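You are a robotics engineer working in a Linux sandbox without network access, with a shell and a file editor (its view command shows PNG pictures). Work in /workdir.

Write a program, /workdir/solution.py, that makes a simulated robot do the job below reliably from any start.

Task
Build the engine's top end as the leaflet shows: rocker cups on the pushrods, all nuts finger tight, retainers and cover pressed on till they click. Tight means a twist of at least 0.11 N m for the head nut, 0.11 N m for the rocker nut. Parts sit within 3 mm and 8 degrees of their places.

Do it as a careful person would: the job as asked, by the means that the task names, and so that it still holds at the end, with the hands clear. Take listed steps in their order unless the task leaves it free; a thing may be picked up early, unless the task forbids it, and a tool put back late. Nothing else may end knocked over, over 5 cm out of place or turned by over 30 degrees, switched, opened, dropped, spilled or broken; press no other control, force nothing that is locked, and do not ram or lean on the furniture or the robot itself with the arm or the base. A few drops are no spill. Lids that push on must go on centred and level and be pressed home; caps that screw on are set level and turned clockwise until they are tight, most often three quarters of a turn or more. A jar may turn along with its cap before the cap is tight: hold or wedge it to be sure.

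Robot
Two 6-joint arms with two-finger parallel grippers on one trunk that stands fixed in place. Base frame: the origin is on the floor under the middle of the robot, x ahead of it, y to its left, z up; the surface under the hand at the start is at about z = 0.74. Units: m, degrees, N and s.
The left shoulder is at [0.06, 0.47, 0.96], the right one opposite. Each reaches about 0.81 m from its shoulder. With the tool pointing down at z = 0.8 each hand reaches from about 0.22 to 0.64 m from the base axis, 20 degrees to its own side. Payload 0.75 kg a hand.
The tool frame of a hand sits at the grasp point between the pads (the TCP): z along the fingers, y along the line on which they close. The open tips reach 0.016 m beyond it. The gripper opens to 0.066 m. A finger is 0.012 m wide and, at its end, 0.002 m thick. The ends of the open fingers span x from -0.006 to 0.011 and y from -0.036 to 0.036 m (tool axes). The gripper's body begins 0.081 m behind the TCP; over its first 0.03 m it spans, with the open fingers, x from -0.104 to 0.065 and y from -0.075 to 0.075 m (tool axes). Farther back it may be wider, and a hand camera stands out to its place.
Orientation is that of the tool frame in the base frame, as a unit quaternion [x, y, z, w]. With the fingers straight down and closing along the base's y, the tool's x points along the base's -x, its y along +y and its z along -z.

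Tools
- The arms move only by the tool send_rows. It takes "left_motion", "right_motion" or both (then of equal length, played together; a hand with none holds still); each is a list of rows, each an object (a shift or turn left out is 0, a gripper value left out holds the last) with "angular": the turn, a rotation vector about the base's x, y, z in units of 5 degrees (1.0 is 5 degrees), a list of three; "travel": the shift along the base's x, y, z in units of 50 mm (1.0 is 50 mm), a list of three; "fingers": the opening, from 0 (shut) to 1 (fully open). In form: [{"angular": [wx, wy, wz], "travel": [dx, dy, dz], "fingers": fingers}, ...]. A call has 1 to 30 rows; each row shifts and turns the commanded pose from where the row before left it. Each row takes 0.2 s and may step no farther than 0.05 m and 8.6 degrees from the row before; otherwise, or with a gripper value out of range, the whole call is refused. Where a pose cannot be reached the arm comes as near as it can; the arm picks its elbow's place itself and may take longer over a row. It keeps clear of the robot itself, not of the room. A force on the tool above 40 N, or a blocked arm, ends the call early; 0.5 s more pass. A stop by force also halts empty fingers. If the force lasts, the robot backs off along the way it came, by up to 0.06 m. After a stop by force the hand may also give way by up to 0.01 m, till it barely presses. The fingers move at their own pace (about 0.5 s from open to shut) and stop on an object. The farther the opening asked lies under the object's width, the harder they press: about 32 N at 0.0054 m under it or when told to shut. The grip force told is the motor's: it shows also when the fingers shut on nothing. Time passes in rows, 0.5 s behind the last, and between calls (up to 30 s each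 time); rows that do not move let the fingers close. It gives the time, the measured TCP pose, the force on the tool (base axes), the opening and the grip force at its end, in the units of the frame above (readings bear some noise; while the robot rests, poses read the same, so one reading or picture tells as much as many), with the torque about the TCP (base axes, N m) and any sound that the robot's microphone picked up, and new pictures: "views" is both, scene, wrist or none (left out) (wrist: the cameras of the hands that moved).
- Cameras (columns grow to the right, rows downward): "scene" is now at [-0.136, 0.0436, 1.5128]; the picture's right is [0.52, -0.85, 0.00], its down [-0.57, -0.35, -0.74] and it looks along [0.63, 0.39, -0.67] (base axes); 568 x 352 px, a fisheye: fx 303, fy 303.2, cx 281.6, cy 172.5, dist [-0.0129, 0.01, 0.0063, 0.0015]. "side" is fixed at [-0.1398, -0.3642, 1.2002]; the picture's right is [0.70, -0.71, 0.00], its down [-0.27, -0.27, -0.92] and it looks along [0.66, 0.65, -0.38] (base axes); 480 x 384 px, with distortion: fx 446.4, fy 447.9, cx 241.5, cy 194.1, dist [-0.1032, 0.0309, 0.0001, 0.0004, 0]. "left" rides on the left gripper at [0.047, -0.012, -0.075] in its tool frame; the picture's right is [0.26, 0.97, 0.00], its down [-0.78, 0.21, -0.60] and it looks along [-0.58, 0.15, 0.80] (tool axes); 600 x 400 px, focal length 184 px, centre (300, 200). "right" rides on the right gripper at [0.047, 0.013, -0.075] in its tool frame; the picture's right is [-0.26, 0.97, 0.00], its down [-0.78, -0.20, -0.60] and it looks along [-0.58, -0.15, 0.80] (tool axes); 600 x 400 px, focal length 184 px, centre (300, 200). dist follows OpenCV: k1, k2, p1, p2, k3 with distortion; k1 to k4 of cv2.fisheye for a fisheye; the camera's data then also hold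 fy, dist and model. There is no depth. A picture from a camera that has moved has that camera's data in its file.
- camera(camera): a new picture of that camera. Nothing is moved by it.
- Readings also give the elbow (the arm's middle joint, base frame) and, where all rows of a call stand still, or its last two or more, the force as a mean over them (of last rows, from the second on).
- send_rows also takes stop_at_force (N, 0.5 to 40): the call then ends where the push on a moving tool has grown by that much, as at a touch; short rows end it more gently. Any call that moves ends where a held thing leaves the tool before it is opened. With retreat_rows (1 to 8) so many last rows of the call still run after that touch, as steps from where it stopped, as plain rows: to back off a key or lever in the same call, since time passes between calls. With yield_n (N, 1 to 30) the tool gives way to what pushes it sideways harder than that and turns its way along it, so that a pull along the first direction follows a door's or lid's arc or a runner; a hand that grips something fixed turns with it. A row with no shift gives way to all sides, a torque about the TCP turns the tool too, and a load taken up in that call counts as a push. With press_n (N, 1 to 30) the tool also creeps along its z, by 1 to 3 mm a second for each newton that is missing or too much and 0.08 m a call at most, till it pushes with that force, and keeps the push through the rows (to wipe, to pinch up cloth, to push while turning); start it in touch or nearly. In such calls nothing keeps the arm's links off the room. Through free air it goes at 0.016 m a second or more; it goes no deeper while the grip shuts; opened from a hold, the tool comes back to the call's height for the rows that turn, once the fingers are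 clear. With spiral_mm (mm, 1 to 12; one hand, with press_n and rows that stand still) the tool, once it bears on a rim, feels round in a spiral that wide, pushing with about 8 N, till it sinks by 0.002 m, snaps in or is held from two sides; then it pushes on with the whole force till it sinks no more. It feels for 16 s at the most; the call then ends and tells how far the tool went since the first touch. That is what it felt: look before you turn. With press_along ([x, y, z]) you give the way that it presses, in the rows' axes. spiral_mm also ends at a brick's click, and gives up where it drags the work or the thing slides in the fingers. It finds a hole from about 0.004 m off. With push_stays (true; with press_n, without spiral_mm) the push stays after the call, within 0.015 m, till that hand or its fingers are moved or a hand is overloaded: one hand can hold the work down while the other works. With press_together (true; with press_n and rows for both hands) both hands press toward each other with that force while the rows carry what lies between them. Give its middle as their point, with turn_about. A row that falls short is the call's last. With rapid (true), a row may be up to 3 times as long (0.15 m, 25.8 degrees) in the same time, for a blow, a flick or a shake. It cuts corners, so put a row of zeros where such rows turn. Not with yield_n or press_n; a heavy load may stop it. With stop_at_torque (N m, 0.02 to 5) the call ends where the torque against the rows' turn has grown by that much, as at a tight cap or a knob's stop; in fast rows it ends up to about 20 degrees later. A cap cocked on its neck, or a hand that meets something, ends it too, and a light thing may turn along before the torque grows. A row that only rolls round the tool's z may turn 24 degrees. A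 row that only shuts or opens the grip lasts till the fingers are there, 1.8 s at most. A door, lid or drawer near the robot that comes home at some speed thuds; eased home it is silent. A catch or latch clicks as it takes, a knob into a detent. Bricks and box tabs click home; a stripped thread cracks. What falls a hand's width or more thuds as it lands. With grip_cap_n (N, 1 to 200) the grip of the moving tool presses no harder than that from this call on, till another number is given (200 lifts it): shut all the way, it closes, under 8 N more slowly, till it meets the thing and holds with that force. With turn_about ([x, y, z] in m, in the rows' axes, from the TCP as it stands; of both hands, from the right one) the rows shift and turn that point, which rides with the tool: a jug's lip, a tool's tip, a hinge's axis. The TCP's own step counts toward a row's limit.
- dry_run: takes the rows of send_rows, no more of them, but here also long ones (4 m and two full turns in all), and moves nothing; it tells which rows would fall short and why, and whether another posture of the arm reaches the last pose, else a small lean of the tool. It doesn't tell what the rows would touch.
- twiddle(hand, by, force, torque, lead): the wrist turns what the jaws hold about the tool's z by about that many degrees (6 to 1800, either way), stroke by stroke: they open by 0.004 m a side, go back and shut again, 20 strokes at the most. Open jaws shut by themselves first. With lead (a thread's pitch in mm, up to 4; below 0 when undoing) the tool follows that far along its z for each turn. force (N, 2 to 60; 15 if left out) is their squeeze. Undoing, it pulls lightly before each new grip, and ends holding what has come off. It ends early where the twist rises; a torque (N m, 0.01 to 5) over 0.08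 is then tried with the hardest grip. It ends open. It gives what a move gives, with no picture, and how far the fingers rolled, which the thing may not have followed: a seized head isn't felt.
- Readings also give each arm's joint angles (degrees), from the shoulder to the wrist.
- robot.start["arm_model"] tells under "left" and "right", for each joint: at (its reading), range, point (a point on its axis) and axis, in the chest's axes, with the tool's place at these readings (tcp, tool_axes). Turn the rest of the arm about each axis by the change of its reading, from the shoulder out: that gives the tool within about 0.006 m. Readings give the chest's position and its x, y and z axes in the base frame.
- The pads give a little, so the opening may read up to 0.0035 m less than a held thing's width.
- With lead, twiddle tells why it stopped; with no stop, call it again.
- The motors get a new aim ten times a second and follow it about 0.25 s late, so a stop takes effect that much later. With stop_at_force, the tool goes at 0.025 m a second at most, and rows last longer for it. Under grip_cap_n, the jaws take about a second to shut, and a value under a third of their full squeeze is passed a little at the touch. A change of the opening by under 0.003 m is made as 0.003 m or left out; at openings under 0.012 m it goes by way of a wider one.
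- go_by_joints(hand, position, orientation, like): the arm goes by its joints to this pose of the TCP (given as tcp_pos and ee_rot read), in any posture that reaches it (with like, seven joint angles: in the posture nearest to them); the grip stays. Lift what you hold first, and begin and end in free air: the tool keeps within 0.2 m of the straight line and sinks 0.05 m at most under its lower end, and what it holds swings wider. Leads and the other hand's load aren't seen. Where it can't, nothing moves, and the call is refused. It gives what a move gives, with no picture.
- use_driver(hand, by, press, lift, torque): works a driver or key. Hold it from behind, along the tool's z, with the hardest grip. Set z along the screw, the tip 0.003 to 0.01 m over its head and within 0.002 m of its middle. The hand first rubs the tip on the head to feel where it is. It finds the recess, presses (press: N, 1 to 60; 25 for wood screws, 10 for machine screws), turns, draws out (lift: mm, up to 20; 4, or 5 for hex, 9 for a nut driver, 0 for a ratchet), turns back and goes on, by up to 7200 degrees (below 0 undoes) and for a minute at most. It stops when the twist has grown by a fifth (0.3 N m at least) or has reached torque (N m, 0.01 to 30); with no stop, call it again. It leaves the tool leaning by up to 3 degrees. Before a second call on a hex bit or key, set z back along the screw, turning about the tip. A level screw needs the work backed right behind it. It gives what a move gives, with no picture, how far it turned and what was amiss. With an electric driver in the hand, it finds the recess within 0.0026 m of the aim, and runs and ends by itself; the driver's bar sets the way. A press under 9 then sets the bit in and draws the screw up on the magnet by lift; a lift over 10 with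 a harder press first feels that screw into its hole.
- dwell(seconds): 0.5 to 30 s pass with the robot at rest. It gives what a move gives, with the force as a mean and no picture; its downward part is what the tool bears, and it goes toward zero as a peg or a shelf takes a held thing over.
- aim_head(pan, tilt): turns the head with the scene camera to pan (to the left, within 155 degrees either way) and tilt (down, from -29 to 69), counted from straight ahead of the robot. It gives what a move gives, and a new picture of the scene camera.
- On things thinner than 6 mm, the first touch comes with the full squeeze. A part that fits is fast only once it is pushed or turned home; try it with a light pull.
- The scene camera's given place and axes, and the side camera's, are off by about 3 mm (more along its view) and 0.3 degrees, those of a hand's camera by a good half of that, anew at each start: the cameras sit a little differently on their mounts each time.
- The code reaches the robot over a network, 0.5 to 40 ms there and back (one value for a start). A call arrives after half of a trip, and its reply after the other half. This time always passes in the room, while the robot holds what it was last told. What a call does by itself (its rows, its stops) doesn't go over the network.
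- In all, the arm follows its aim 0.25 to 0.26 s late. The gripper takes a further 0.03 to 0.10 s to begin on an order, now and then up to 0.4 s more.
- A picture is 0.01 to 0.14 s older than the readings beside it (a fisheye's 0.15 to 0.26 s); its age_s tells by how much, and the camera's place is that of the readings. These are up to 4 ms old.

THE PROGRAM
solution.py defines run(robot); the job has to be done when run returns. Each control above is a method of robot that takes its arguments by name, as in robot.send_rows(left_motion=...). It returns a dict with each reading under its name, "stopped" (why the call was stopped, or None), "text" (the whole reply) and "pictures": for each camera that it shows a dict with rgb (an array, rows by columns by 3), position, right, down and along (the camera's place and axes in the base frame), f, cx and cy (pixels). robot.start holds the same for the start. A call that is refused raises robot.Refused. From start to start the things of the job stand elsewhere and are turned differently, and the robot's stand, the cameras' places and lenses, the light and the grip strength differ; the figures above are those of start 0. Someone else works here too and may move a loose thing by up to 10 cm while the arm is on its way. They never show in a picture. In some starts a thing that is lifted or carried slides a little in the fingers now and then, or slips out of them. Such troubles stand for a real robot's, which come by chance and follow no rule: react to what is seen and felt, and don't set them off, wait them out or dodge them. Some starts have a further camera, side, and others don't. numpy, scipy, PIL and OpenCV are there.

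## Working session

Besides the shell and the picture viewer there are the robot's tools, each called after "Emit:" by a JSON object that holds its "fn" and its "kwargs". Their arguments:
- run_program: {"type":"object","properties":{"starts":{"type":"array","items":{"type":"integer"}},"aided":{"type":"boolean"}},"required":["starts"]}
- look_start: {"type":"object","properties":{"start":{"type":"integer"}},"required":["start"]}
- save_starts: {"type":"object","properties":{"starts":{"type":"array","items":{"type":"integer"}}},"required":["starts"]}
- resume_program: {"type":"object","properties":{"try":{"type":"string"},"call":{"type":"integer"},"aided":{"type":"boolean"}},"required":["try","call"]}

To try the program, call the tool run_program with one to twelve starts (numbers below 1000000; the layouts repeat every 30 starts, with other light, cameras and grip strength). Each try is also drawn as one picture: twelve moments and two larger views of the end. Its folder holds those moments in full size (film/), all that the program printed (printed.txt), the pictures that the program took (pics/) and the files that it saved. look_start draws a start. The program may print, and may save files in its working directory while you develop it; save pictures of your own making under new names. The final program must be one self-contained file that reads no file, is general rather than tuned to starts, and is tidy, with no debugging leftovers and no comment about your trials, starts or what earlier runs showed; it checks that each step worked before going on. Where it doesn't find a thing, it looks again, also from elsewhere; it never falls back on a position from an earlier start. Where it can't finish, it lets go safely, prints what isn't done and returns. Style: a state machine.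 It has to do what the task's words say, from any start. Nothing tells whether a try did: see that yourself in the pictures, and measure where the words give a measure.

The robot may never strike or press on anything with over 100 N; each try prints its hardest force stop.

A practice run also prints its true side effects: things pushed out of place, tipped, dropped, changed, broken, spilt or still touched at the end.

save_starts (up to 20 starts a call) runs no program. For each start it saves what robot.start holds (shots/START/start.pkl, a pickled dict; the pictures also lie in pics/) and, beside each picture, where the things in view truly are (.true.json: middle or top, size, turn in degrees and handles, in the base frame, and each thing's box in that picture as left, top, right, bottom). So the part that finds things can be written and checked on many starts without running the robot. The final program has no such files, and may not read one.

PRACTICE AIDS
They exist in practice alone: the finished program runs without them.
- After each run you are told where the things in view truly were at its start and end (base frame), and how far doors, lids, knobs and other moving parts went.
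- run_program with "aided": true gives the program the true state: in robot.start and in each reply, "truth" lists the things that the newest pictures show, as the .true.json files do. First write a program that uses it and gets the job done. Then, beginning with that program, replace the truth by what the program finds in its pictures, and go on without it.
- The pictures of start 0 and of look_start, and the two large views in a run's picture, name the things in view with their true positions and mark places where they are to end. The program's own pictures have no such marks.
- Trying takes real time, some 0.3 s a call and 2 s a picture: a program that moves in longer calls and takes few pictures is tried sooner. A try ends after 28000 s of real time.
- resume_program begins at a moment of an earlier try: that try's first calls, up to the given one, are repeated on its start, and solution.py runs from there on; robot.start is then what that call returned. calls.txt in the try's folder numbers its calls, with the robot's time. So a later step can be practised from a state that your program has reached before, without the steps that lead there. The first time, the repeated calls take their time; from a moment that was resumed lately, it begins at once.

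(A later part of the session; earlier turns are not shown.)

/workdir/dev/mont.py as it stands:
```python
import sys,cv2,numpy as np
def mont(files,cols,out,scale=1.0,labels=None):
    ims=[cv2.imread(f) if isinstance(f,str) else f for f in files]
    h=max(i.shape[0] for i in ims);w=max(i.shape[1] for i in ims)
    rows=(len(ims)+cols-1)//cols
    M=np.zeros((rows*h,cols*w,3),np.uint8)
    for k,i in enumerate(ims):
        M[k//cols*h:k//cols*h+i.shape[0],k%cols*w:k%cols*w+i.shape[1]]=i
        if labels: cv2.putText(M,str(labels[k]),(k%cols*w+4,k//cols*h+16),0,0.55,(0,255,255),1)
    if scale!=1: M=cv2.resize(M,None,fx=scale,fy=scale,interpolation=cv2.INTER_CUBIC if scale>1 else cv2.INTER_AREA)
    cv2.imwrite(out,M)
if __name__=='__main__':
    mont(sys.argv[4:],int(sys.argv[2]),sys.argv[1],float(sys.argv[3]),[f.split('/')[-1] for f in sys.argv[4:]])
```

```bash
cd /workdir; cat dev/h.py dev/lg.py dev/build.py dev/stub.sh dev/ed.py
```

```text
"""Development harness: logging, checkpoints."""
import os
for _k in ('OMP_NUM_THREADS','OPENBLAS_NUM_THREADS'): os.environ[_k]='1'
from v import *
from rec import *
import v as _v, io, re, sys
np.set_printoptions(suppress=True,linewidth=200,precision=2)
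KINDS={k.name:k for k in vars(_v).values() if isinstance(k,Kind)}
LOG=[None]
def log(*a):
    if LOG[0] is None: LOG[0]=open('log.txt','w')
    print(*a,file=LOG[0],flush=True)
def both(*a): log('!!',*a);print(*a)
_v.print=both
class P(pickle.Pickler):
    def persistent_id(s,o):
        if isinstance(o,Kind): return 'k'+o.name
        if isinstance(o,(Rec,Play)): return 'robot'
        if isinstance(o,Picture): return 'none'
        if isinstance(o,Shape):
            for k in KINDS.values():
                if k.shape is o: return 's'+k.name
        if isinstance(o,np.ndarray) and o.ndim==3 and o.dtype==np.uint8: return 'none'
def save(b,tag=''):
    with open('ck_%04d_%.2f.pkl'%(b.robot.n,b.hand.arm.reply['t']),'wb') as f: P(f).dump((b,b.robot.n))
def restore(path,robot):
    class U(pickle.Unpickler):
        def persistent_load(s,i): return robot if i=='robot' else None if i=='none' else KINDS[i[1:]] if i[0]=='k' else KINDS[i[1:]].shape
    b,robot.n=U(open(path,'rb')).load();return b
def begin(robot):
    robot=Rec(robot)
    if robot.start['t']>1:
        c=glob.glob('/workdir/runs/*_start%s/ck_*.pkl'%os.getcwd().split('start')[-1]);c=[f for f in c if abs(float(f.split('_')[-1][:-4])-robot.start['t'])<2.5]
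        for f in sorted(c,reverse=True):
            b=restore(f,robot)
            if np.abs(np.array(b.hand.arm.reply['left_joint angles'])-robot.start['left_joint angles']).max()<0.25:
                both('resumed',f);b.arm.__dict__.setdefault('commanded',b.arm.chain.pose(b.arm.aim));robot.base=robot.n;robot._put('resumed',{},f)
                [setattr(j,'idle',getattr(j,'idle',[])) or setattr(j,'strokes',getattr(j,'strokes',0)) for j in b.jobs];b.hand.picture=Picture(robot.start['pictures']['left']);b.world.mask_fingers(b.hand.picture,b.arm.gap);return b
        raise SystemExit('no checkpoint')
    return Builder(robot)
def pose6(p): return '%s %s'%(p[:3,3].round(1),(spin_vector(p[:3,:3])/DEG).round(1))
def state(hand):
    r=hand.arm.reply
    return 'F%s gap %.1f/%.0fN'%(np.array(r['left_ft_force']).round(0).astype(int),hand.arm.gap,r['left_grasp_force'])
def sups(w): return ' '.join('%s:%.2f'%(t.kind.name.replace(' ','')[:7],t.support) for t in w.things if t.watched and t.support is not None)
def extra(r):
    keep=[l for l in r['text'].split('\n') if not re.match(r'(t|(left|right) joints allow.*|stops so far.*|(left|right)_mean force|left_\w+( angles)?|right_\w+( angles)?|chest \w+|head pan, tilt|truth)\s*:',l)]
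    return ' | '.join(keep)[:300]
B=[None]
def off():
    b=B[0]
    if b is None or b.job is None: return ''
    o=b.offset()
    return 'OFF '+pose6(o) if norm(o[:2,3])<15 else ''
def wrap_method(cls,name):
    f=getattr(cls,name)
    def g(s,*a,**k):
        r=f(s,*a,**k);w=s.world
        e=''
        if a and isinstance(a[0],np.ndarray) and a[0].shape==(4,4):
            d=difference(w.tool(),a[0]);e='err %s %s'%((carry(w.tool(),(0,0,TIP))-carry(a[0],(0,0,TIP))).round(1),(d[3:]/DEG).round(1))
        look=k.get('look',name in('travel','look'))
        log(' ',s.robot.n,'t%.0f'%s.arm.reply['t'],name,e,state(s),sups(w) if look else '',('held %s %.0f'%(s.held.pose[:3,3].round(1),180-lean(s.held.pose)/DEG)) if s.held and look else '',off() if look else '')
        return r
    setattr(cls,name,g)
for n in('line','travel','fingers','look'): wrap_method(Hand,n)
_take=Arm.take
def take(s,reply):
    e=extra(reply) if 'text' in reply and reply is not s.robot.start else ''
    if e: log('    >>',s.robot.n,e)
    return _take(s,reply)
Arm.take=take
_roll=Arm.roll
def roll(s,angle,*a,**k):
    q=s.q[5];r=_roll(s,angle,*a,**k);b=B[0];e=''
    if b and s.reply.get('truth'):
        p=b.seat();t=[t for t in s.reply['truth'] if t['name']==b.job.kind.name and np.hypot(t['centre'][0]*1000-p[0,3],t['centre'][1]*1000-p[1,3])<20]
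        if t: e='true %s %s'%(t[0]['yaw'],t[0]['centre'][2])
    log(' ',s.robot.n,'t%.0f roll %.0f>%.0f tw %.2f'%(s.reply['t'],q/DEG,s.q[5]/DEG,s.twist()),state(b.hand) if b else '',e);return r
Arm.roll=roll
_note=Hand.note
def note(s,look):
    _note(s,look)
    if look and sys._getframe(1).f_code.co_name=='screw': log(' ',s.robot.n,'seen',sups(s.world),off(),'miss',(difference(s.world.tool(),B[0].over_nut())*[1,1,1,57,57,57]).round(1))
Hand.note=note
_slip=World.allow_slip
def slip(s,pic,thing,shapes):
    p=thing.pose;_slip(s,pic,thing,shapes)
    if p is not thing.pose: log('    SLIP',pose6(thing.pose@inverse(p)),(thing.pose[:3,3]-p[:3,3]).round(1))
World.allow_slip=slip
_near=_v.find_nearby
def near(*a,**k):
    r=_near(*a,**k);log('    nearby %.2f'%r[1],pose6(r[0]) if r[0] is not None else '');return r
_v.find_nearby=near
_study=World.study
def study(s,pic,gap):
    _study(s,pic,gap)
    if B[0]:
        back=inverse(s.camera());sh=s.shapes()
        uv=[pic.project(carry(back@s.pose(t),pic.outline(sh[t],back@s.pose(t),s.screens(t,sh))[0])).astype(np.float32) for t in sh]
        pickle.dump((uv,[t.kind.name for t in sh],cv2.imencode('.jpg',pic.rgb[:,:,::-1],[1,95])[1]),open('ov_%04d.pkl'%B[0].robot.n,'wb'))
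World.study=study
def go(b,until=None):
    B[0]=b;t0=time.process_time();last=None
    while b.state:
        if b.state!='survey' and b.robot.n!=last and b.state in('approach','carry','insert','start_nut','recover','search','tighten','press','check'): save(b);last=b.robot.n
        st=b.state;log('==',b.robot.n,st,b.job.kind.name if b.job else '','left',len(b.jobs),'tries',b.job.tries if b.job else 0,'cpu %.0f'%(time.process_time()-t0))
        b.step()
        if b.state=='recover' and b.hand.held and b.arm.gap<b.job.kind.width-4.5:
            r=b.robot.camera(camera='scene');key=b.job.kind.name.split()[-1]
            both('DROP',b.job.kind.name,'at',b.robot.n,'t',b.arm.reply['t'],pose6(b.world.pose(b.job.thing)),'home',pose6(b.job.home),[(t['centre'],t.get('size'),t.get('yaw')) for t in r.get('truth',[]) if t['name'].endswith(key) or key=='rocker' and t['name']=='rocker arm'])
        if st=='approach' and getattr(b,'grip',None): g=b.grip;log('    grip yaw %.0f tilt %.0f rake %.0f'%(g.yaw/DEG,g.tilt/DEG,g.rake),(b.arm.q/DEG).round(0),pose6(b.world.pose(b.job.thing)))
        if until and until(b): save(b);break
def run(robot): go(begin(robot))
"""lg.py run [a b]: the log, shortened"""
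import sys,glob,re
d=glob.glob('/workdir/runs/'+sys.argv[1])[0];a,b=(int(sys.argv[2]),int(sys.argv[3])) if len(sys.argv)>3 else (0,10**6);n=0
brief='-b' in sys.argv
for l in open(d+'/log.txt'):
    m=re.match(r'\s*(==|>>)?\s*(\d+) ',l)
    if m: n=int(m[2])
    if not a<=n<=b: continue
    if brief and re.match(r'  \d',l): continue
    l=re.sub(r' (tray|cover|gasket):0\.[4-9]\d','',l) if 'held' in l or 'OFF' in l else l
    l=re.sub(r'\[ +','[',l);l=re.sub(r' +\]',']',l);l=re.sub(r'  +',' ',l);l=re.sub(r'(\d)\.( |\])',r'\1\2',l).replace(' left ',' L').replace(' tries ',' T').replace('; the commanded pose is now the measured one','').replace('the twist at the wrist rose to the torque asked for','TIGHT')
    l=re.sub(r'(?<![0-9])0\.','.',l);l=re.sub(r' cpu \d+','',l);l=re.sub(r'(err \[[^\]]*\]) \[[^\]]*\]',r'\1',l) if '-r' not in sys.argv else l
    print(l.rstrip()[:200])
import glob,re,sys
parts=[open(f).read().strip('\n') for f in sorted(glob.glob('/workdir/src/*.py'))]
open(sys.argv[1] if len(sys.argv)>1 else '/workdir/solution.py','w').write('\n\n\n'.join(parts)+'\n')
printf "import sys\nsys.path.insert(0,'/workdir/dev')\nfrom ${1:-h} import run\n" > /workdir/solution.py
def sub(f,a,b):
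    f='/workdir/src/'+f;s=open(f).read();assert s.count(a)==1,(f,s.count(a),a);open(f,'w').write(s.replace(a,b))
def between(f,a,b,new):
    f='/workdir/src/'+f;s=open(f).read();i=s.index(a);j=s.index(b,i+1) if b else len(s);open(f,'w').write(s[:i]+new+s[j:])
```

```bash
cd /workdir; for s in 32 33 34 53 55; do echo "--- $s"; grep -n '^!!' runs/035_start$s/log.txt | head -3; grep -n '^==' runs/035_start$s/log.txt | awk -v L=$(grep -n '^!!' runs/035_start$s/log.txt | head -1 | cut -d: -f1) -F: '$1<L' | tail -3; done
```

```text
--- 32
466:!! check: the spring is not home
483:!! check: the spring is not home
500:!! check: the spring is not home
452:== 306 insert spring left 10 tries 0 cpu 63
462:== 316 release spring left 10 tries 0 cpu 65
465:== 318 check spring left 10 tries 0 cpu 65
--- 33
332:!! approach: it found no way there; nothing moved
335:!! recover: it found no way there; nothing moved
337:!! recover: it found no way there; nothing moved
328:== 224 check head nut left 13 tries 0 cpu 46
329:== 224 next head nut left 12 tries 0 cpu 46
330:== 224 approach head nut left 12 tries 0 cpu 46
--- 34
348:!! carry: the arm was stopped on its way
354:!! carry: the arm was stopped on its way
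360:!! carry: the arm was stopped on its way
340:== 227 grasp head nut left 12 tries 0 cpu 51
344:== 230 lift head nut left 12 tries 0 cpu 51
346:== 231 carry head nut left 12 tries 0 cpu 51
--- 53
33:!! check: the dowel is not home
43:!! approach: there is no free way
49:!! approach: there is no free way
19:== 17 insert dowel left 19 tries 0 cpu 15
29:== 25 release dowel left 19 tries 0 cpu 17
32:== 27 check dowel left 19 tries 0 cpu 17
--- 55
494:!! insert: the retainer does not go home
508:!! insert: the retainer does not go home
522:!! insert: the retainer does not go home
480:== 318 lift retainer left 9 tries 0 cpu 64
482:== 319 carry retainer left 9 tries 0 cpu 64
484:== 320 insert retainer left 9 tries 0 cpu 64
```

```bash
cd /workdir; echo 32; python3 dev/lg.py 035_start32 298 332; echo 33; python3 dev/lg.py 035_start33 220 230; echo 34;  python3 dev/lg.py 035_start34 224 238
```

```text
32
 298 t719 line err [.4 -.1 2.6] F[-4 1 5] gap 18.2/33N block:.72 head:.62 spring:.55 held [1.3 .6 24] 5 OFF [0 .4 1.7] [.2 .5 -10.3]
== 298 release spring L11 T0
 299 t720 fingers F[1 0 0] gap 28.2/0N
 300 t722 line err [-1.1 .2 -.1] F[0 0 -2] gap 28.2/0N block:.73 head:.75 spring:.78 OFF [.2 .3 2] [1.4 1.4 -10.3]
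== 300 check spring L11 T0
== 300 next spring L10 T0
== 300 approach spring L10 T0
 301 t729 travel err [.3 0 1.6] F[0 -1 1] gap 31.2/0N block:.70 tray:.63 spring:.83
 grip yaw -36 tilt 8 rake 0 [43 36 84 -1 52 5] [435.3 124.8 750.9] [.1 -.2 -108.6]
== 301 grasp spring L10 T0
 302 t731 line err [.5 -.1 .2] F[0 0 1] gap 31.2/0N block:.76 tray:.60 spring:.71
 303 t733 line err [.4 -.1 -.5] F[0 0 1] gap 31.2/0N block:.67 tray:.57 spring:.67
 304 t734 fingers F[0 1 7] gap 18.2/33N
== 304 lift spring L10 T0
 SLIP [1.3 -0 -2.5] [-.7 -6.4 .1] [-1.5 .3 -2.1]
 305 t736 line err [.4 -.1 -1.5] F[-1 0 -2] gap 18.2/32N block:.78 spring:.71 held [3.4 .3 22.2] 2
== 305 carry spring L10 T0
 306 t742 travel err [1.3 -.5 -.4] F[1 -1 1] gap 18.2/33N block:.73 head:.75 spring:.56 held [3.5 .4 22.4] 2 OFF [.5 1.2 53.6] [-.1 .2 29.8]
== 306 insert spring L10 T0
 307 t744 line err [0 -0 -1] F[1 0 1] gap 18.2/33N block:.79 head:.74 spring:.63 held [3.5 .4 22.4] 2 OFF [-.1 -.1 34.1] [-.2 .3 30]
 308 t746 line err [-.1 -.1 0] F[1 0 2] gap 18.2/33N block:.76 head:.72 spring:.64 held [3.5 .5 22.3] 2 OFF [0 -.1 26.2] [.1 .1 30]
 309 t748 line err [-.1 -.1 -1.1] F[1 0 2] gap 18.2/33N block:.77 head:.68 spring:.60 held [3.5 .5 22.3] 2 OFF [.1 -.1 13.1] [.1 .2 30]
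 310 t750 line err [.2 .2 -.1] F[-3 1 0] gap 18.2/33N block:.77 head:.65 spring:.55 held [3.5 .5 22.2] 2 OFF [-.2 .1 10] [-.2 .5 29.9]
 311 t752 line err [.9 0 2.4] F[-2 1 14] gap 18.2/33N block:.78 head:.61 spring:.56 held [3.5 .5 22.4] 2 OFF [-.1 .9 4.3] [.2 .3 29.9]
 312 t753 line err [.8 .1 3.3] F[-5 3 9] gap 18.2/33N block:.79 head:.61 spring:.59 held [3.5 .6 22.5] 2 OFF [-.2 .8 4.2] [.2 .5 29.9]
 >> 313 the Ltool went since the first touch: [-.0007, .0015, -.0013]
 315 t771 look F[-2 0 1] gap 18.2/34N block:.79 head:.60 spring:.47 held [3.5 .6 22.6] 2 OFF [-1 -.1 2.9] [-.6 -1 29.6]
 316 t772 line err [.4 .3 3.6] F[-7 3 7] gap 18.2/32N block:.79 head:.61 spring:.50 held [3.5 .5 22.8] 2 OFF [-.3 .3 2.5] [-.1 -0 30]
== 316 release spring L10 T0
 317 t774 fingers F[2 -1 1] gap 28.2/0N
 318 t776 line err [-.1 .1 -.1] F[0 0 -2] gap 28.2/0N block:.75 head:.74 spring:.85 OFF [-.3 .8 2.7] [2.3 .9 30]
== 318 check spring L10 T0
!! check: the spring is not home
== 318 recover spring L10 T1
 320 t779 fingers F[0 -1 0] gap 31.2/0N
 321 t780 line err [.1 -.3 1.5] F[2 -1 -1] gap 31.2/0N block:.72 head:.75 spring:.89 OFF [-.5 .9 2.6] [2.4 1.1 30]
== 321 approach spring L10 T1
 322 t782 travel err [.4 -.3 -.1] F[-3 2 -2] gap 31.2/0N block:.76 head:.71 spring:.84 OFF [-.5 .9 2.4] [2.5 .9 30]
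 grip yaw -12 tilt 0 rake 0 [22 13 99 0 68 8] [429.6 316.1 861.4] [2.6 -1.1 -60.1]
== 322 grasp spring L10 T1
 323 t784 line err [-0 -.9 -0] F[1 0 0] gap 31.2/0N block:.75 head:.67 spring:.66 OFF [-.5 1 2.3] [2.6 .7 30]
 324 t786 line err [-.3 -.5 .2] F[1 -1 2] gap 31.2/0N block:.74 head:.60 spring:.58 OFF [-.5 1 2.2] [2.6 .6 30]
 325 t788 fingers F[-1 0 14] gap 18.7/33N
== 325 insert spring L10 T1
 326 t789 line err [.6 0 3.3] F[-6 3 6] gap 18.7/33N block:.78 head:.58 spring:.62 held [2.2 .1 24.4] 3 OFF [-.1 1 2.4] [1.7 -.2 30]
== 326 release spring L10 T1
 327 t790 fingers F[-3 2 0] gap 28.7/0N
 328 t792 line err [-.6 .1 -.5] F[0 1 -3] gap 28.7/0N block:.74 head:.70 spring:.82 OFF [-0 .9 2.6] [2.6 -.8 30]
== 328 check spring L10 T1
!! check: the spring is not home
== 328 recover spring L10 T2
 330 t795 fingers F[-1 1 -1] gap 31.7/0N
 331 t796 line err [.3 -0 1.6] F[1 0 -1] gap 31.7/0N block:.74 head:.72 spring:.90 OFF [-0 .9 2.6] [2.4 -.7 30]
== 331 approach spring L10 T2
 332 t798 travel err [-0 -.8 -.1] F[4 -2 0] gap 31.7/0N block:.74 head:.72 spring:.83 OFF [-.1 .9 2.7] [2.5 -.6 30]
 grip yaw -12 tilt 0 rake 0 [22 13 99 0 68 8] [429.4 315.3 861.5] [1.4 -2.2 -60.1]
== 332 grasp spring L10 T2
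33
 220 t543 roll 98>95 tw .20 F[0 -1 0] gap 12.2/33N true -48.0 .865
 221 t544 roll 95>93 tw .23 F[0 1 0] gap 12.2/33N true -50.0 .865
 222 t545 roll 93>91 tw .31 F[1 0 0] gap 12.2/33N true -52.0 .865
 223 t546 fingers F[0 0 -1] gap 22.1/0N
 224 t548 line err [-1.6 .2 .1] F[0 -1 -2] gap 22.1/0N block:.73 head:.64 headnut:.71 OFF [.1 .1 -.9] [.2 .1 159.2]
== 224 check head nut L13 T0
== 224 next head nut L12 T0
== 224 approach head nut L12 T0
 >> 226 Lhand out of reach, approached as far as the arm can: row 1 (row 1: the arm would meet the other arm; short by .011 m and 4.0 degrees)
!! approach: it found no way there; nothing moved
 grip yaw 0 tilt 8 rake 0 [55 56 44 3 73 -21] [386.3 -41.2 751.2] [0 -.2 -82.9]
== 227 recover head nut L12 T1
!! recover: it found no way there; nothing moved
== 228 recover head nut L12 T2
!! recover: it found no way there; nothing moved
== 229 recover head nut L12 T3
!! recover: it found no way there; nothing moved
== 230 recover head nut L12 T4
!! recover: it found no way there; nothing moved
34
 224 t548 roll 95>92 tw .29 F[2 -2 0] gap 12.2/33N true -51.0 .865
 225 t549 fingers F[0 1 -1] gap 22.0/0N
 226 t551 line err [-.5 .1 1.8] F[0 0 -2] gap 22.0/0N block:.70 head:.60 headnut:.49 OFF [.1 .1 -.8] [.1 .2 159.6]
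== 226 check head nut L13 T1
== 226 next head nut L12 T1
== 226 approach head nut L12 T0
 227 t556 travel err [1.3 -3.3 1.1] F[-2 4 0] gap 25.2/0N tray:.64 headnut:.64
 grip yaw 60 tilt 0 rake 0 [57 41 74 4 65 25] [330.3 34.6 749.9] [.1 -.1 -93.3]
== 227 grasp head nut L12 T0
 228 t558 line err [-.2 1.2 -0] F[0 0 0] gap 25.2/0N tray:.68 headnut:.71
 229 t560 line err [1 -.1 .5] F[-1 2 0] gap 25.2/0N tray:.63 headnut:.72
 230 t561 fingers F[0 1 4] gap 12.2/33N
== 230 lift head nut L12 T0
 231 t564 line err [-.3 1.1 -.1] F[0 0 -3] gap 12.2/33N headnut:.78 held [1.7 .1 23.5] 0
== 231 carry head nut L12 T0
 >> 232 Lhand out of reach, approached as far as the arm can: row 3 (row 3: the arm would meet the other arm; short by .013 m and .0 degrees)
!! carry: the arm was stopped on its way
== 234 recover head nut L12 T1
 >> 236 Lhand out of reach, approached as far as the arm can: row 3 (row 3: the arm would meet the other arm; short by .004 m and .0 degrees)
 238 t569 line err [.1 .4 -12.8] F[1 -2 0] gap 12.2/33N headnut:.84 held [1.5 .1 24.1] 0
== 238 carry head nut L12 T1
```

```bash
cd /workdir; echo 53; python3 dev/lg.py 035_start53 0 40; echo 55; python3 dev/lg.py 035_start55 312 345
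```

```text
53
== 0 survey L0 T0
 6 t24 travel err [1.3 .8 -1.3] F[-4 1 -1] gap 66.0/0N
 8 t28 travel err [1 2.5 -1.2] F[2 0 2] gap 66.0/0N block:.80 tray:.69 head:.74
 9 t32 travel err [-2.9 .7 -1] F[1 0 2] gap 66.0/0N block:.73 tray:.74
 10 t37 travel err [1.1 -.3 1.1] F[0 -1 0] gap 66.0/0N block:.76 gasket:.94 cover:.77 head:.70
 11 t40 travel err [-.5 .6 -.4] F[-3 1 0] gap 66.0/0N block:.83 tray:.59 gasket:.96 head:.82
== 11 next L19 T0
== 11 approach dowel L19 T0
 12 t44 travel err [.6 0 -.2] F[0 0 0] gap 21.9/0N block:.69 tray:.63 dowel:.69
 grip yaw -24 tilt 0 rake 0 [30 46 65 6 70 9] [514.7 191.8 751.4] [.1 -.1 -83.1]
== 12 grasp dowel L19 T0
 13 t46 line err [-.4 .1 .6] F[2 -1 1] gap 21.9/0N block:.79 tray:.59 dowel:.57
 14 t48 line err [-1 .3 -.2] F[0 0 1] gap 21.9/0N block:.80 tray:.55 dowel:.46
 15 t49 fingers F[0 1 5] gap 8.6/33N
== 15 lift dowel L19 T0
 16 t52 line err [0 .9 -1.7] F[1 0 -2] gap 8.6/33N block:.77 dowel:.57 held [2.8 0 26.1] 0
== 16 carry dowel L19 T0
 17 t56 travel err [.2 -1.2 1.5] F[4 -1 -1] gap 8.6/33N block:.78 head:.77 dowel:.63 held [2.7 -0 26.2] 0 OFF [1 .4 31.4] [.1 -.1 20.1]
== 17 insert dowel L19 T0
 18 t58 line err [.9 .3 .2] F[1 0 2] gap 8.6/33N block:.77 head:.79 dowel:.65 held [2.7 -0 26.2] 0 OFF [-.4 .9 11.1] [-.2 -0 20.2]
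 SLIP [-.5 -.1 .2] [.6 5.5 0] [2 -.4 -.2]
 19 t60 line err [.1 .1 .1] F[4 0 -2] gap 8.6/33N block:.77 head:.81 dowel:.81 held [4.7 -.5 25.9] 5 OFF [-.2 -2.1 11.3] [-5.7 1.5 20.2]
 20 t61 line err [.6 .1 .1] F[3 0 -1] gap 8.6/33N block:.73 head:.78 dowel:.54 held [4.7 -.5 25.9] 5 OFF [-.1 .5 11.1] [-.2 -.5 20.1]
 SLIP [.8 -.1 -2] [.4 3.8 -0] [2.5 -.2 -2.3]
 21 t63 line err [.6 -.2 5.6] F[-4 0 13] gap 8.6/33N block:.72 tray:.37 head:.76 dowel:.78 held [7.4 -.8 23.3] 9 OFF [-0 -2.2 11] [-3.5 .3 20]
 >> 22 the Ltool went since the first touch: [-.0028, -.0003, -.0086] | stopped in row 10 (left hand): it sank and bears again, or is held from two sides
 24 t74 look F[0 0 3] gap 8.6/33N block:.71 tray:.32 head:.77 dowel:.63 held [7.4 -.8 22.8] 9 OFF [.1 -4.9 2.8] [-3.2 .4 20]
 25 t76 line err [-1.9 -.4 3.5] F[-4 0 4] gap 8.6/33N block:.69 head:.75 dowel:.42 held [7.4 -.8 22.8] 9 OFF [.5 -2 2] [-.1 .1 20.2]
== 25 release dowel L19 T0
 26 t77 fingers F[1 -1 0] gap 18.6/0N
 27 t79 line err [-.6 .2 -.2] F[0 1 -2] gap 18.6/0N block:.71 head:.70 dowel:.71 OFF [0 -1.5 3] [-1.2 .7 20.2]
== 27 check dowel L19 T0
!! check: the dowel is not home
== 27 recover dowel L19 T1
 29 t81 fingers F[1 0 0] gap 21.6/0N
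 30 t82 line err [-1.1 .4 -.3] F[-1 0 -3] gap 21.6/0N block:.74 head:.75 dowel:.73 OFF [0 -1.5 3.3] [-1.1 .9 20.2]
== 30 approach dowel L19 T1
 31 t85 travel err [-.7 -.3 -.5] F[-4 0 0] gap 21.6/0N block:.79 head:.74 dowel:.40 OFF [-0 -1.5 3.3] [-1.1 .9 20.2]
 grip yaw -12 tilt 0 rake 0 [8 23 92 6 65 -1] [495.1 400.2 817.6] [-.3 1.2 -69.6]
== 31 search dowel L19 T1
 nearby .91 [442.1 423.9 740] [0 -0 -69.6]
== 31 approach dowel L19 T2
!! approach: there is no free way
 grip yaw -12 tilt 32 rake 0 [8 23 92 6 65 -1] [442.1 423.9 740] [0 -0 -69.6]
== 31 recover dowel L19 T3
 33 t89 fingers F[2 0 1] gap 21.6/0N
 34 t90 line err [.4 -.1 1.9] F[1 0 -1] gap 21.6/0N block:.77 tray:.59 gasket:.96 cover:.81 head:.73 dowel:.92
== 34 approach dowel L19 T3
!! approach: there is no free way
 grip yaw -12 tilt 32 rake 0 [8 23 91 6 67 -1] [442.1 423.8 740] [-0 -0 -69.6]
== 34 recover dowel L19 T4
 36 t94 fingers F[2 -1 0] gap 21.6/0N
 37 t95 line err [-.1 .5 -.1] F[0 0 -3] gap 21.6/0N block:.78 tray:.59 gasket:.97 cover:.81 head:.71 dowel:.91
== 37 approach dowel L19 T4
!! approach: there is no free way
 grip yaw -12 tilt 32 rake 0 [8 23 91 6 67 -1] [442.1 423.8 740] [-0 -0 -69.6]
== 37 recover dowel L19 T5
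 39 t99 fingers F[-1 0 0] gap 21.6/0N
 40 t100 line err [.1 .1 .3] F[0 -1 -1] gap 21.6/0N block:.81 tray:.59 gasket:.97 cover:.82 head:.71 dowel:.92
== 40 approach dowel L19 T5
!! approach: there is no free way
 grip yaw -12 tilt 32 rake 0 [8 22 90 6 68 -1] [442 423.8 740] [-0 0 -69.6]
== 40 recover dowel L19 T6
55
 312 t749 line err [.9 .1 3] F[0 1 12] gap 18.9/33N block:.73 head:.55 spring:.58 held [3.1 .3 24.7] 4 OFF [-.2 1 2.1] [.3 .1 30.1]
== 312 release spring L10 T0
 313 t751 fingers F[0 0 0] gap 28.7/0N
 314 t753 line err [-.1 -.1 1.4] F[0 0 -2] gap 28.7/0N block:.73 head:.67 spring:.77 OFF [-.3 .8 2.3] [2.7 -0 30.1]
== 314 check spring L10 T0
== 314 next spring L9 T0
== 314 approach retainer L9 T0
 315 t758 travel err [.7 -.3 0] F[0 -1 0] gap 31.8/0N block:.70 tray:.77 retaine:.86
 grip yaw -36 tilt 0 rake 0 [41 42 76 -2 66 5] [445.9 142.4 751.4] [.1 -.2 -87.8]
== 315 grasp retainer L9 T0
 316 t760 line err [.5 0 .7] F[1 -1 1] gap 31.8/0N block:.64 tray:.80 retaine:.83
 317 t762 line err [-.6 -.1 -.1] F[1 -1 1] gap 31.8/0N block:.69 tray:.86 retaine:.78
 318 t763 fingers F[0 0 1] gap 19.2/33N
== 318 lift retainer L9 T0
 319 t765 line err [.3 .1 -.1] F[-1 2 -2] gap 19.2/32N block:.76 retaine:.76 held [2.8 .1 18.2] 0
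== 319 carry retainer L9 T0
 320 t771 travel err [-.5 .2 -2.3] F[1 0 2] gap 19.2/33N block:.78 head:.72 retaine:.56 held [2.9 .2 18.2] 0 OFF [-.3 -.6 29.5] [-.2 -0 20.2]
== 320 insert retainer L9 T0
 321 t773 line err [-.7 .4 -.7] F[0 0 1] gap 19.2/33N block:.76 head:.69 retaine:.60 held [3 .1 18.1] 0 OFF [-.4 -.8 12] [-0 -.2 20.2]
 322 t775 line err [.3 0 -0] F[-2 0 -1] gap 19.2/33N block:.76 head:.68 retaine:.64 held [3 .1 18] 1 OFF [-.1 .3 12.7] [.4 -.5 20.2]
 323 t776 line err [.6 0 5.6] F[-7 2 5] gap 19.2/34N block:.75 head:.69 retaine:.61 held [3 .1 18] 1 OFF [-0 .6 10.3] [.2 -.5 20.2]
 324 t778 line err [1.9 -.4 6.8] F[-7 2 8] gap 19.2/33N block:.75 head:.70 retaine:.68 held [3 .1 18.1] 0 OFF [.4 1.8 10.4] [-.2 -.4 20.2]
 >> 325 the Ltool went since the first touch: [.0008, -.0006, -.0043] | stopped in row 10 (left hand): it sank and bears again, or is held from two sides
 327 t792 look F[-1 1 -2] gap 18.5/33N block:.74 head:.67 retaine:.07 held [3 .1 18.1] 0 OFF [.9 3 6] [.8 -.7 20.1]
 328 t794 line err [2.9 -.8 6] F[5 0 13] gap 18.5/34N block:.75 head:.67 retaine:.10 held [3 .1 18.1] 0 OFF [.9 3 5.9] [.9 -.7 20.1]
 >> 329 the Ltool went since the first touch: [.0063, -.001, -.0002]
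 331 t812 look F[-1 0 0] gap 18.5/33N block:.73 head:.69 retaine:.18 held [3 .1 18.1] 0 OFF [1.7 9 5.8] [-.1 .2 19.5]
!! insert: the retainer does not go home
== 331 recover retainer L9 T1
 333 t814 line err [0 -.2 .9] F[0 0 -2] gap 18.5/33N block:.74 head:.73 retaine:.22 held [3 .1 18.1] 0 OFF [1.7 9 22.6] [-.2 .3 19.4]
== 333 carry retainer L9 T1
 334 t816 travel err [-.5 .8 .1] F[4 -1 -1] gap 18.5/33N block:.76 head:.73 retaine:.10 held [3 .1 18.1] 0 OFF [-.8 -.5 31.8] [-.1 .3 20.1]
== 334 insert retainer L9 T1
 335 t819 line err [-.1 -.7 .5] F[2 0 4] gap 18.5/33N block:.76 head:.70 retaine:.11 held [3 .1 18.1] 0 OFF [.7 -.1 13.1] [.2 -0 20]
 336 t821 line err [2.1 -1.3 6.3] F[1 -1 11] gap 18.5/33N block:.75 head:.69 retaine:.14 held [3 .1 18.1] 0 OFF [1.2 2.1 11.4] [.8 -.3 20.2]
 337 t822 line err [2.2 -1.3 7.5] F[2 -2 10] gap 18.5/33N block:.75 head:.69 retaine:.17 held [3 .1 18.1] 0 OFF [1.3 2.3 11.1] [.9 -.3 20.3]
 >> 338 the Ltool went since the first touch: [.0013, .0001, -.0057] | stopped in row 10 (left hand): it sank and bears again, or is held from two sides
 340 t831 look F[-2 0 -2] gap 18.5/33N block:.75 head:.69 retaine:.16 held [3 .1 18.1] 0 OFF [1.2 3.4 5.3] [-.1 -.3 20.1]
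 341 t833 line err [3.3 -1.2 5.5] F[7 -2 3] gap 18.5/33N block:.74 head:.68 retaine:.13 held [3 .1 18.1] 0 OFF [1.2 3.4 5.5] [.6 -.7 20]
 >> 342 the Ltool went since the first touch: [-.0005, .0004, .0001]
 344 t851 look F[-1 0 2] gap 18.5/33N block:.75 head:.65 retaine:.14 held [3 .1 18.1] 0 OFF [1.2 3.5 5.4] [2.3 -2.4 20.4]
!! insert: the retainer does not go home
== 344 recover retainer L9 T2
```

```bash
cd /workdir/dev; cat ov.py; python3 ov.py 035_start53 "16-27 12" 200,130,400,330 2.4 4 | tail -3
```

```text
"""ov.py run 'n n n' [box x0,y0,x1,y1] [scale] [cols] [raw]"""
import sys,pickle,cv2,numpy as np,glob
from mont import mont
d=glob.glob('/workdir/runs/'+sys.argv[1])[0];ns=sys.argv[2].split()
have=sorted(int(f[-8:-4]) for f in glob.glob(d+'/ov_*.pkl'))
N=[]
for n in ns:
    if '-' in n: a,b=map(int,n.split('-'));N+=[h for h in have if a<=h<=b]
    elif int(n) in have: N.append(int(n))
box=np.array([int(x) for x in (sys.argv[3] if len(sys.argv)>3 and sys.argv[3]!='all' else '0,0,600,400').split(',')]);s=float(sys.argv[4]) if len(sys.argv)>4 else 1;cols=int(sys.argv[5]) if len(sys.argv)>5 else 3
ims=[]
for n in N:
    uv,names,png=pickle.load(open(d+'/ov_%04d.pkl'%n,'rb'));im=cv2.imdecode(png,1)
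    im=(255*(im/255.)**.8).astype(np.uint8)
    c=cv2.resize(im[box[1]:box[3],box[0]:box[2]],None,fx=s,fy=s,interpolation=cv2.INTER_CUBIC)
    if len(sys.argv)<=6:
      for k,U in enumerate(uv):
        for u in U: cv2.circle(c,tuple((((np.clip(u,-999,999)-box[:2]+.5)*s-.5)*8).astype(int)),5 if s<2 else 8,[(0,0,255),(0,255,0),(255,255,0),(255,0,255),(0,255,255)][k%5],-1,cv2.LINE_AA,3)
    ims.append(cv2.rotate(c,cv2.ROTATE_180))
mont(ims,cols,'/workdir/tmp/m.png',1,N)
```

View /workdir/tmp/m.png

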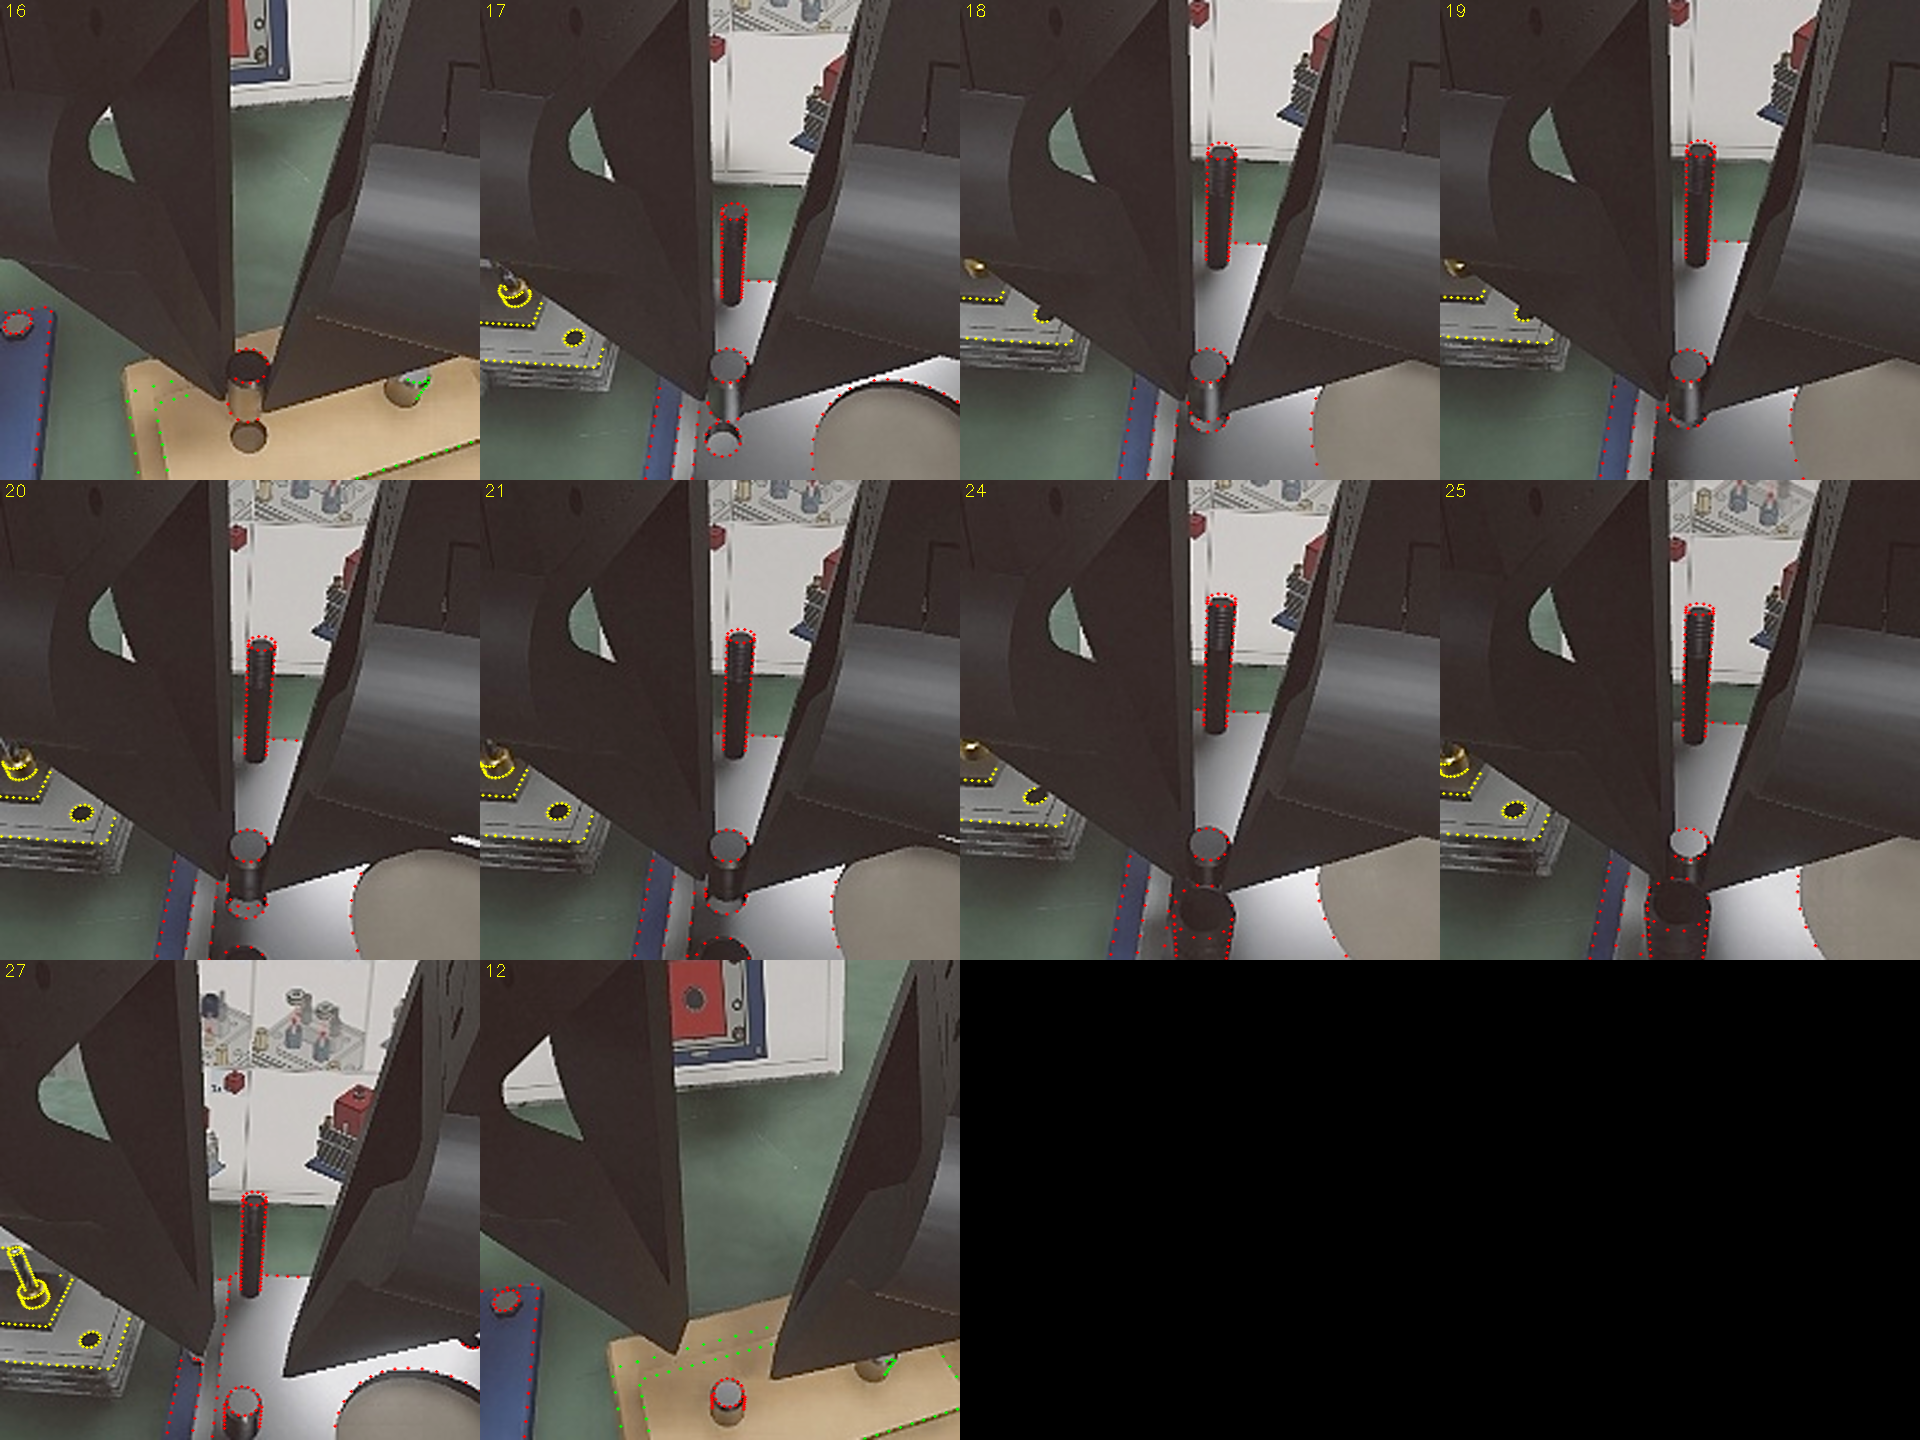

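```bash
cd /workdir/dev; python3 ov.py 035_start55 "319-336" 200,130,400,330 2.4 4 | tail -3
```

```text
(no output)
```

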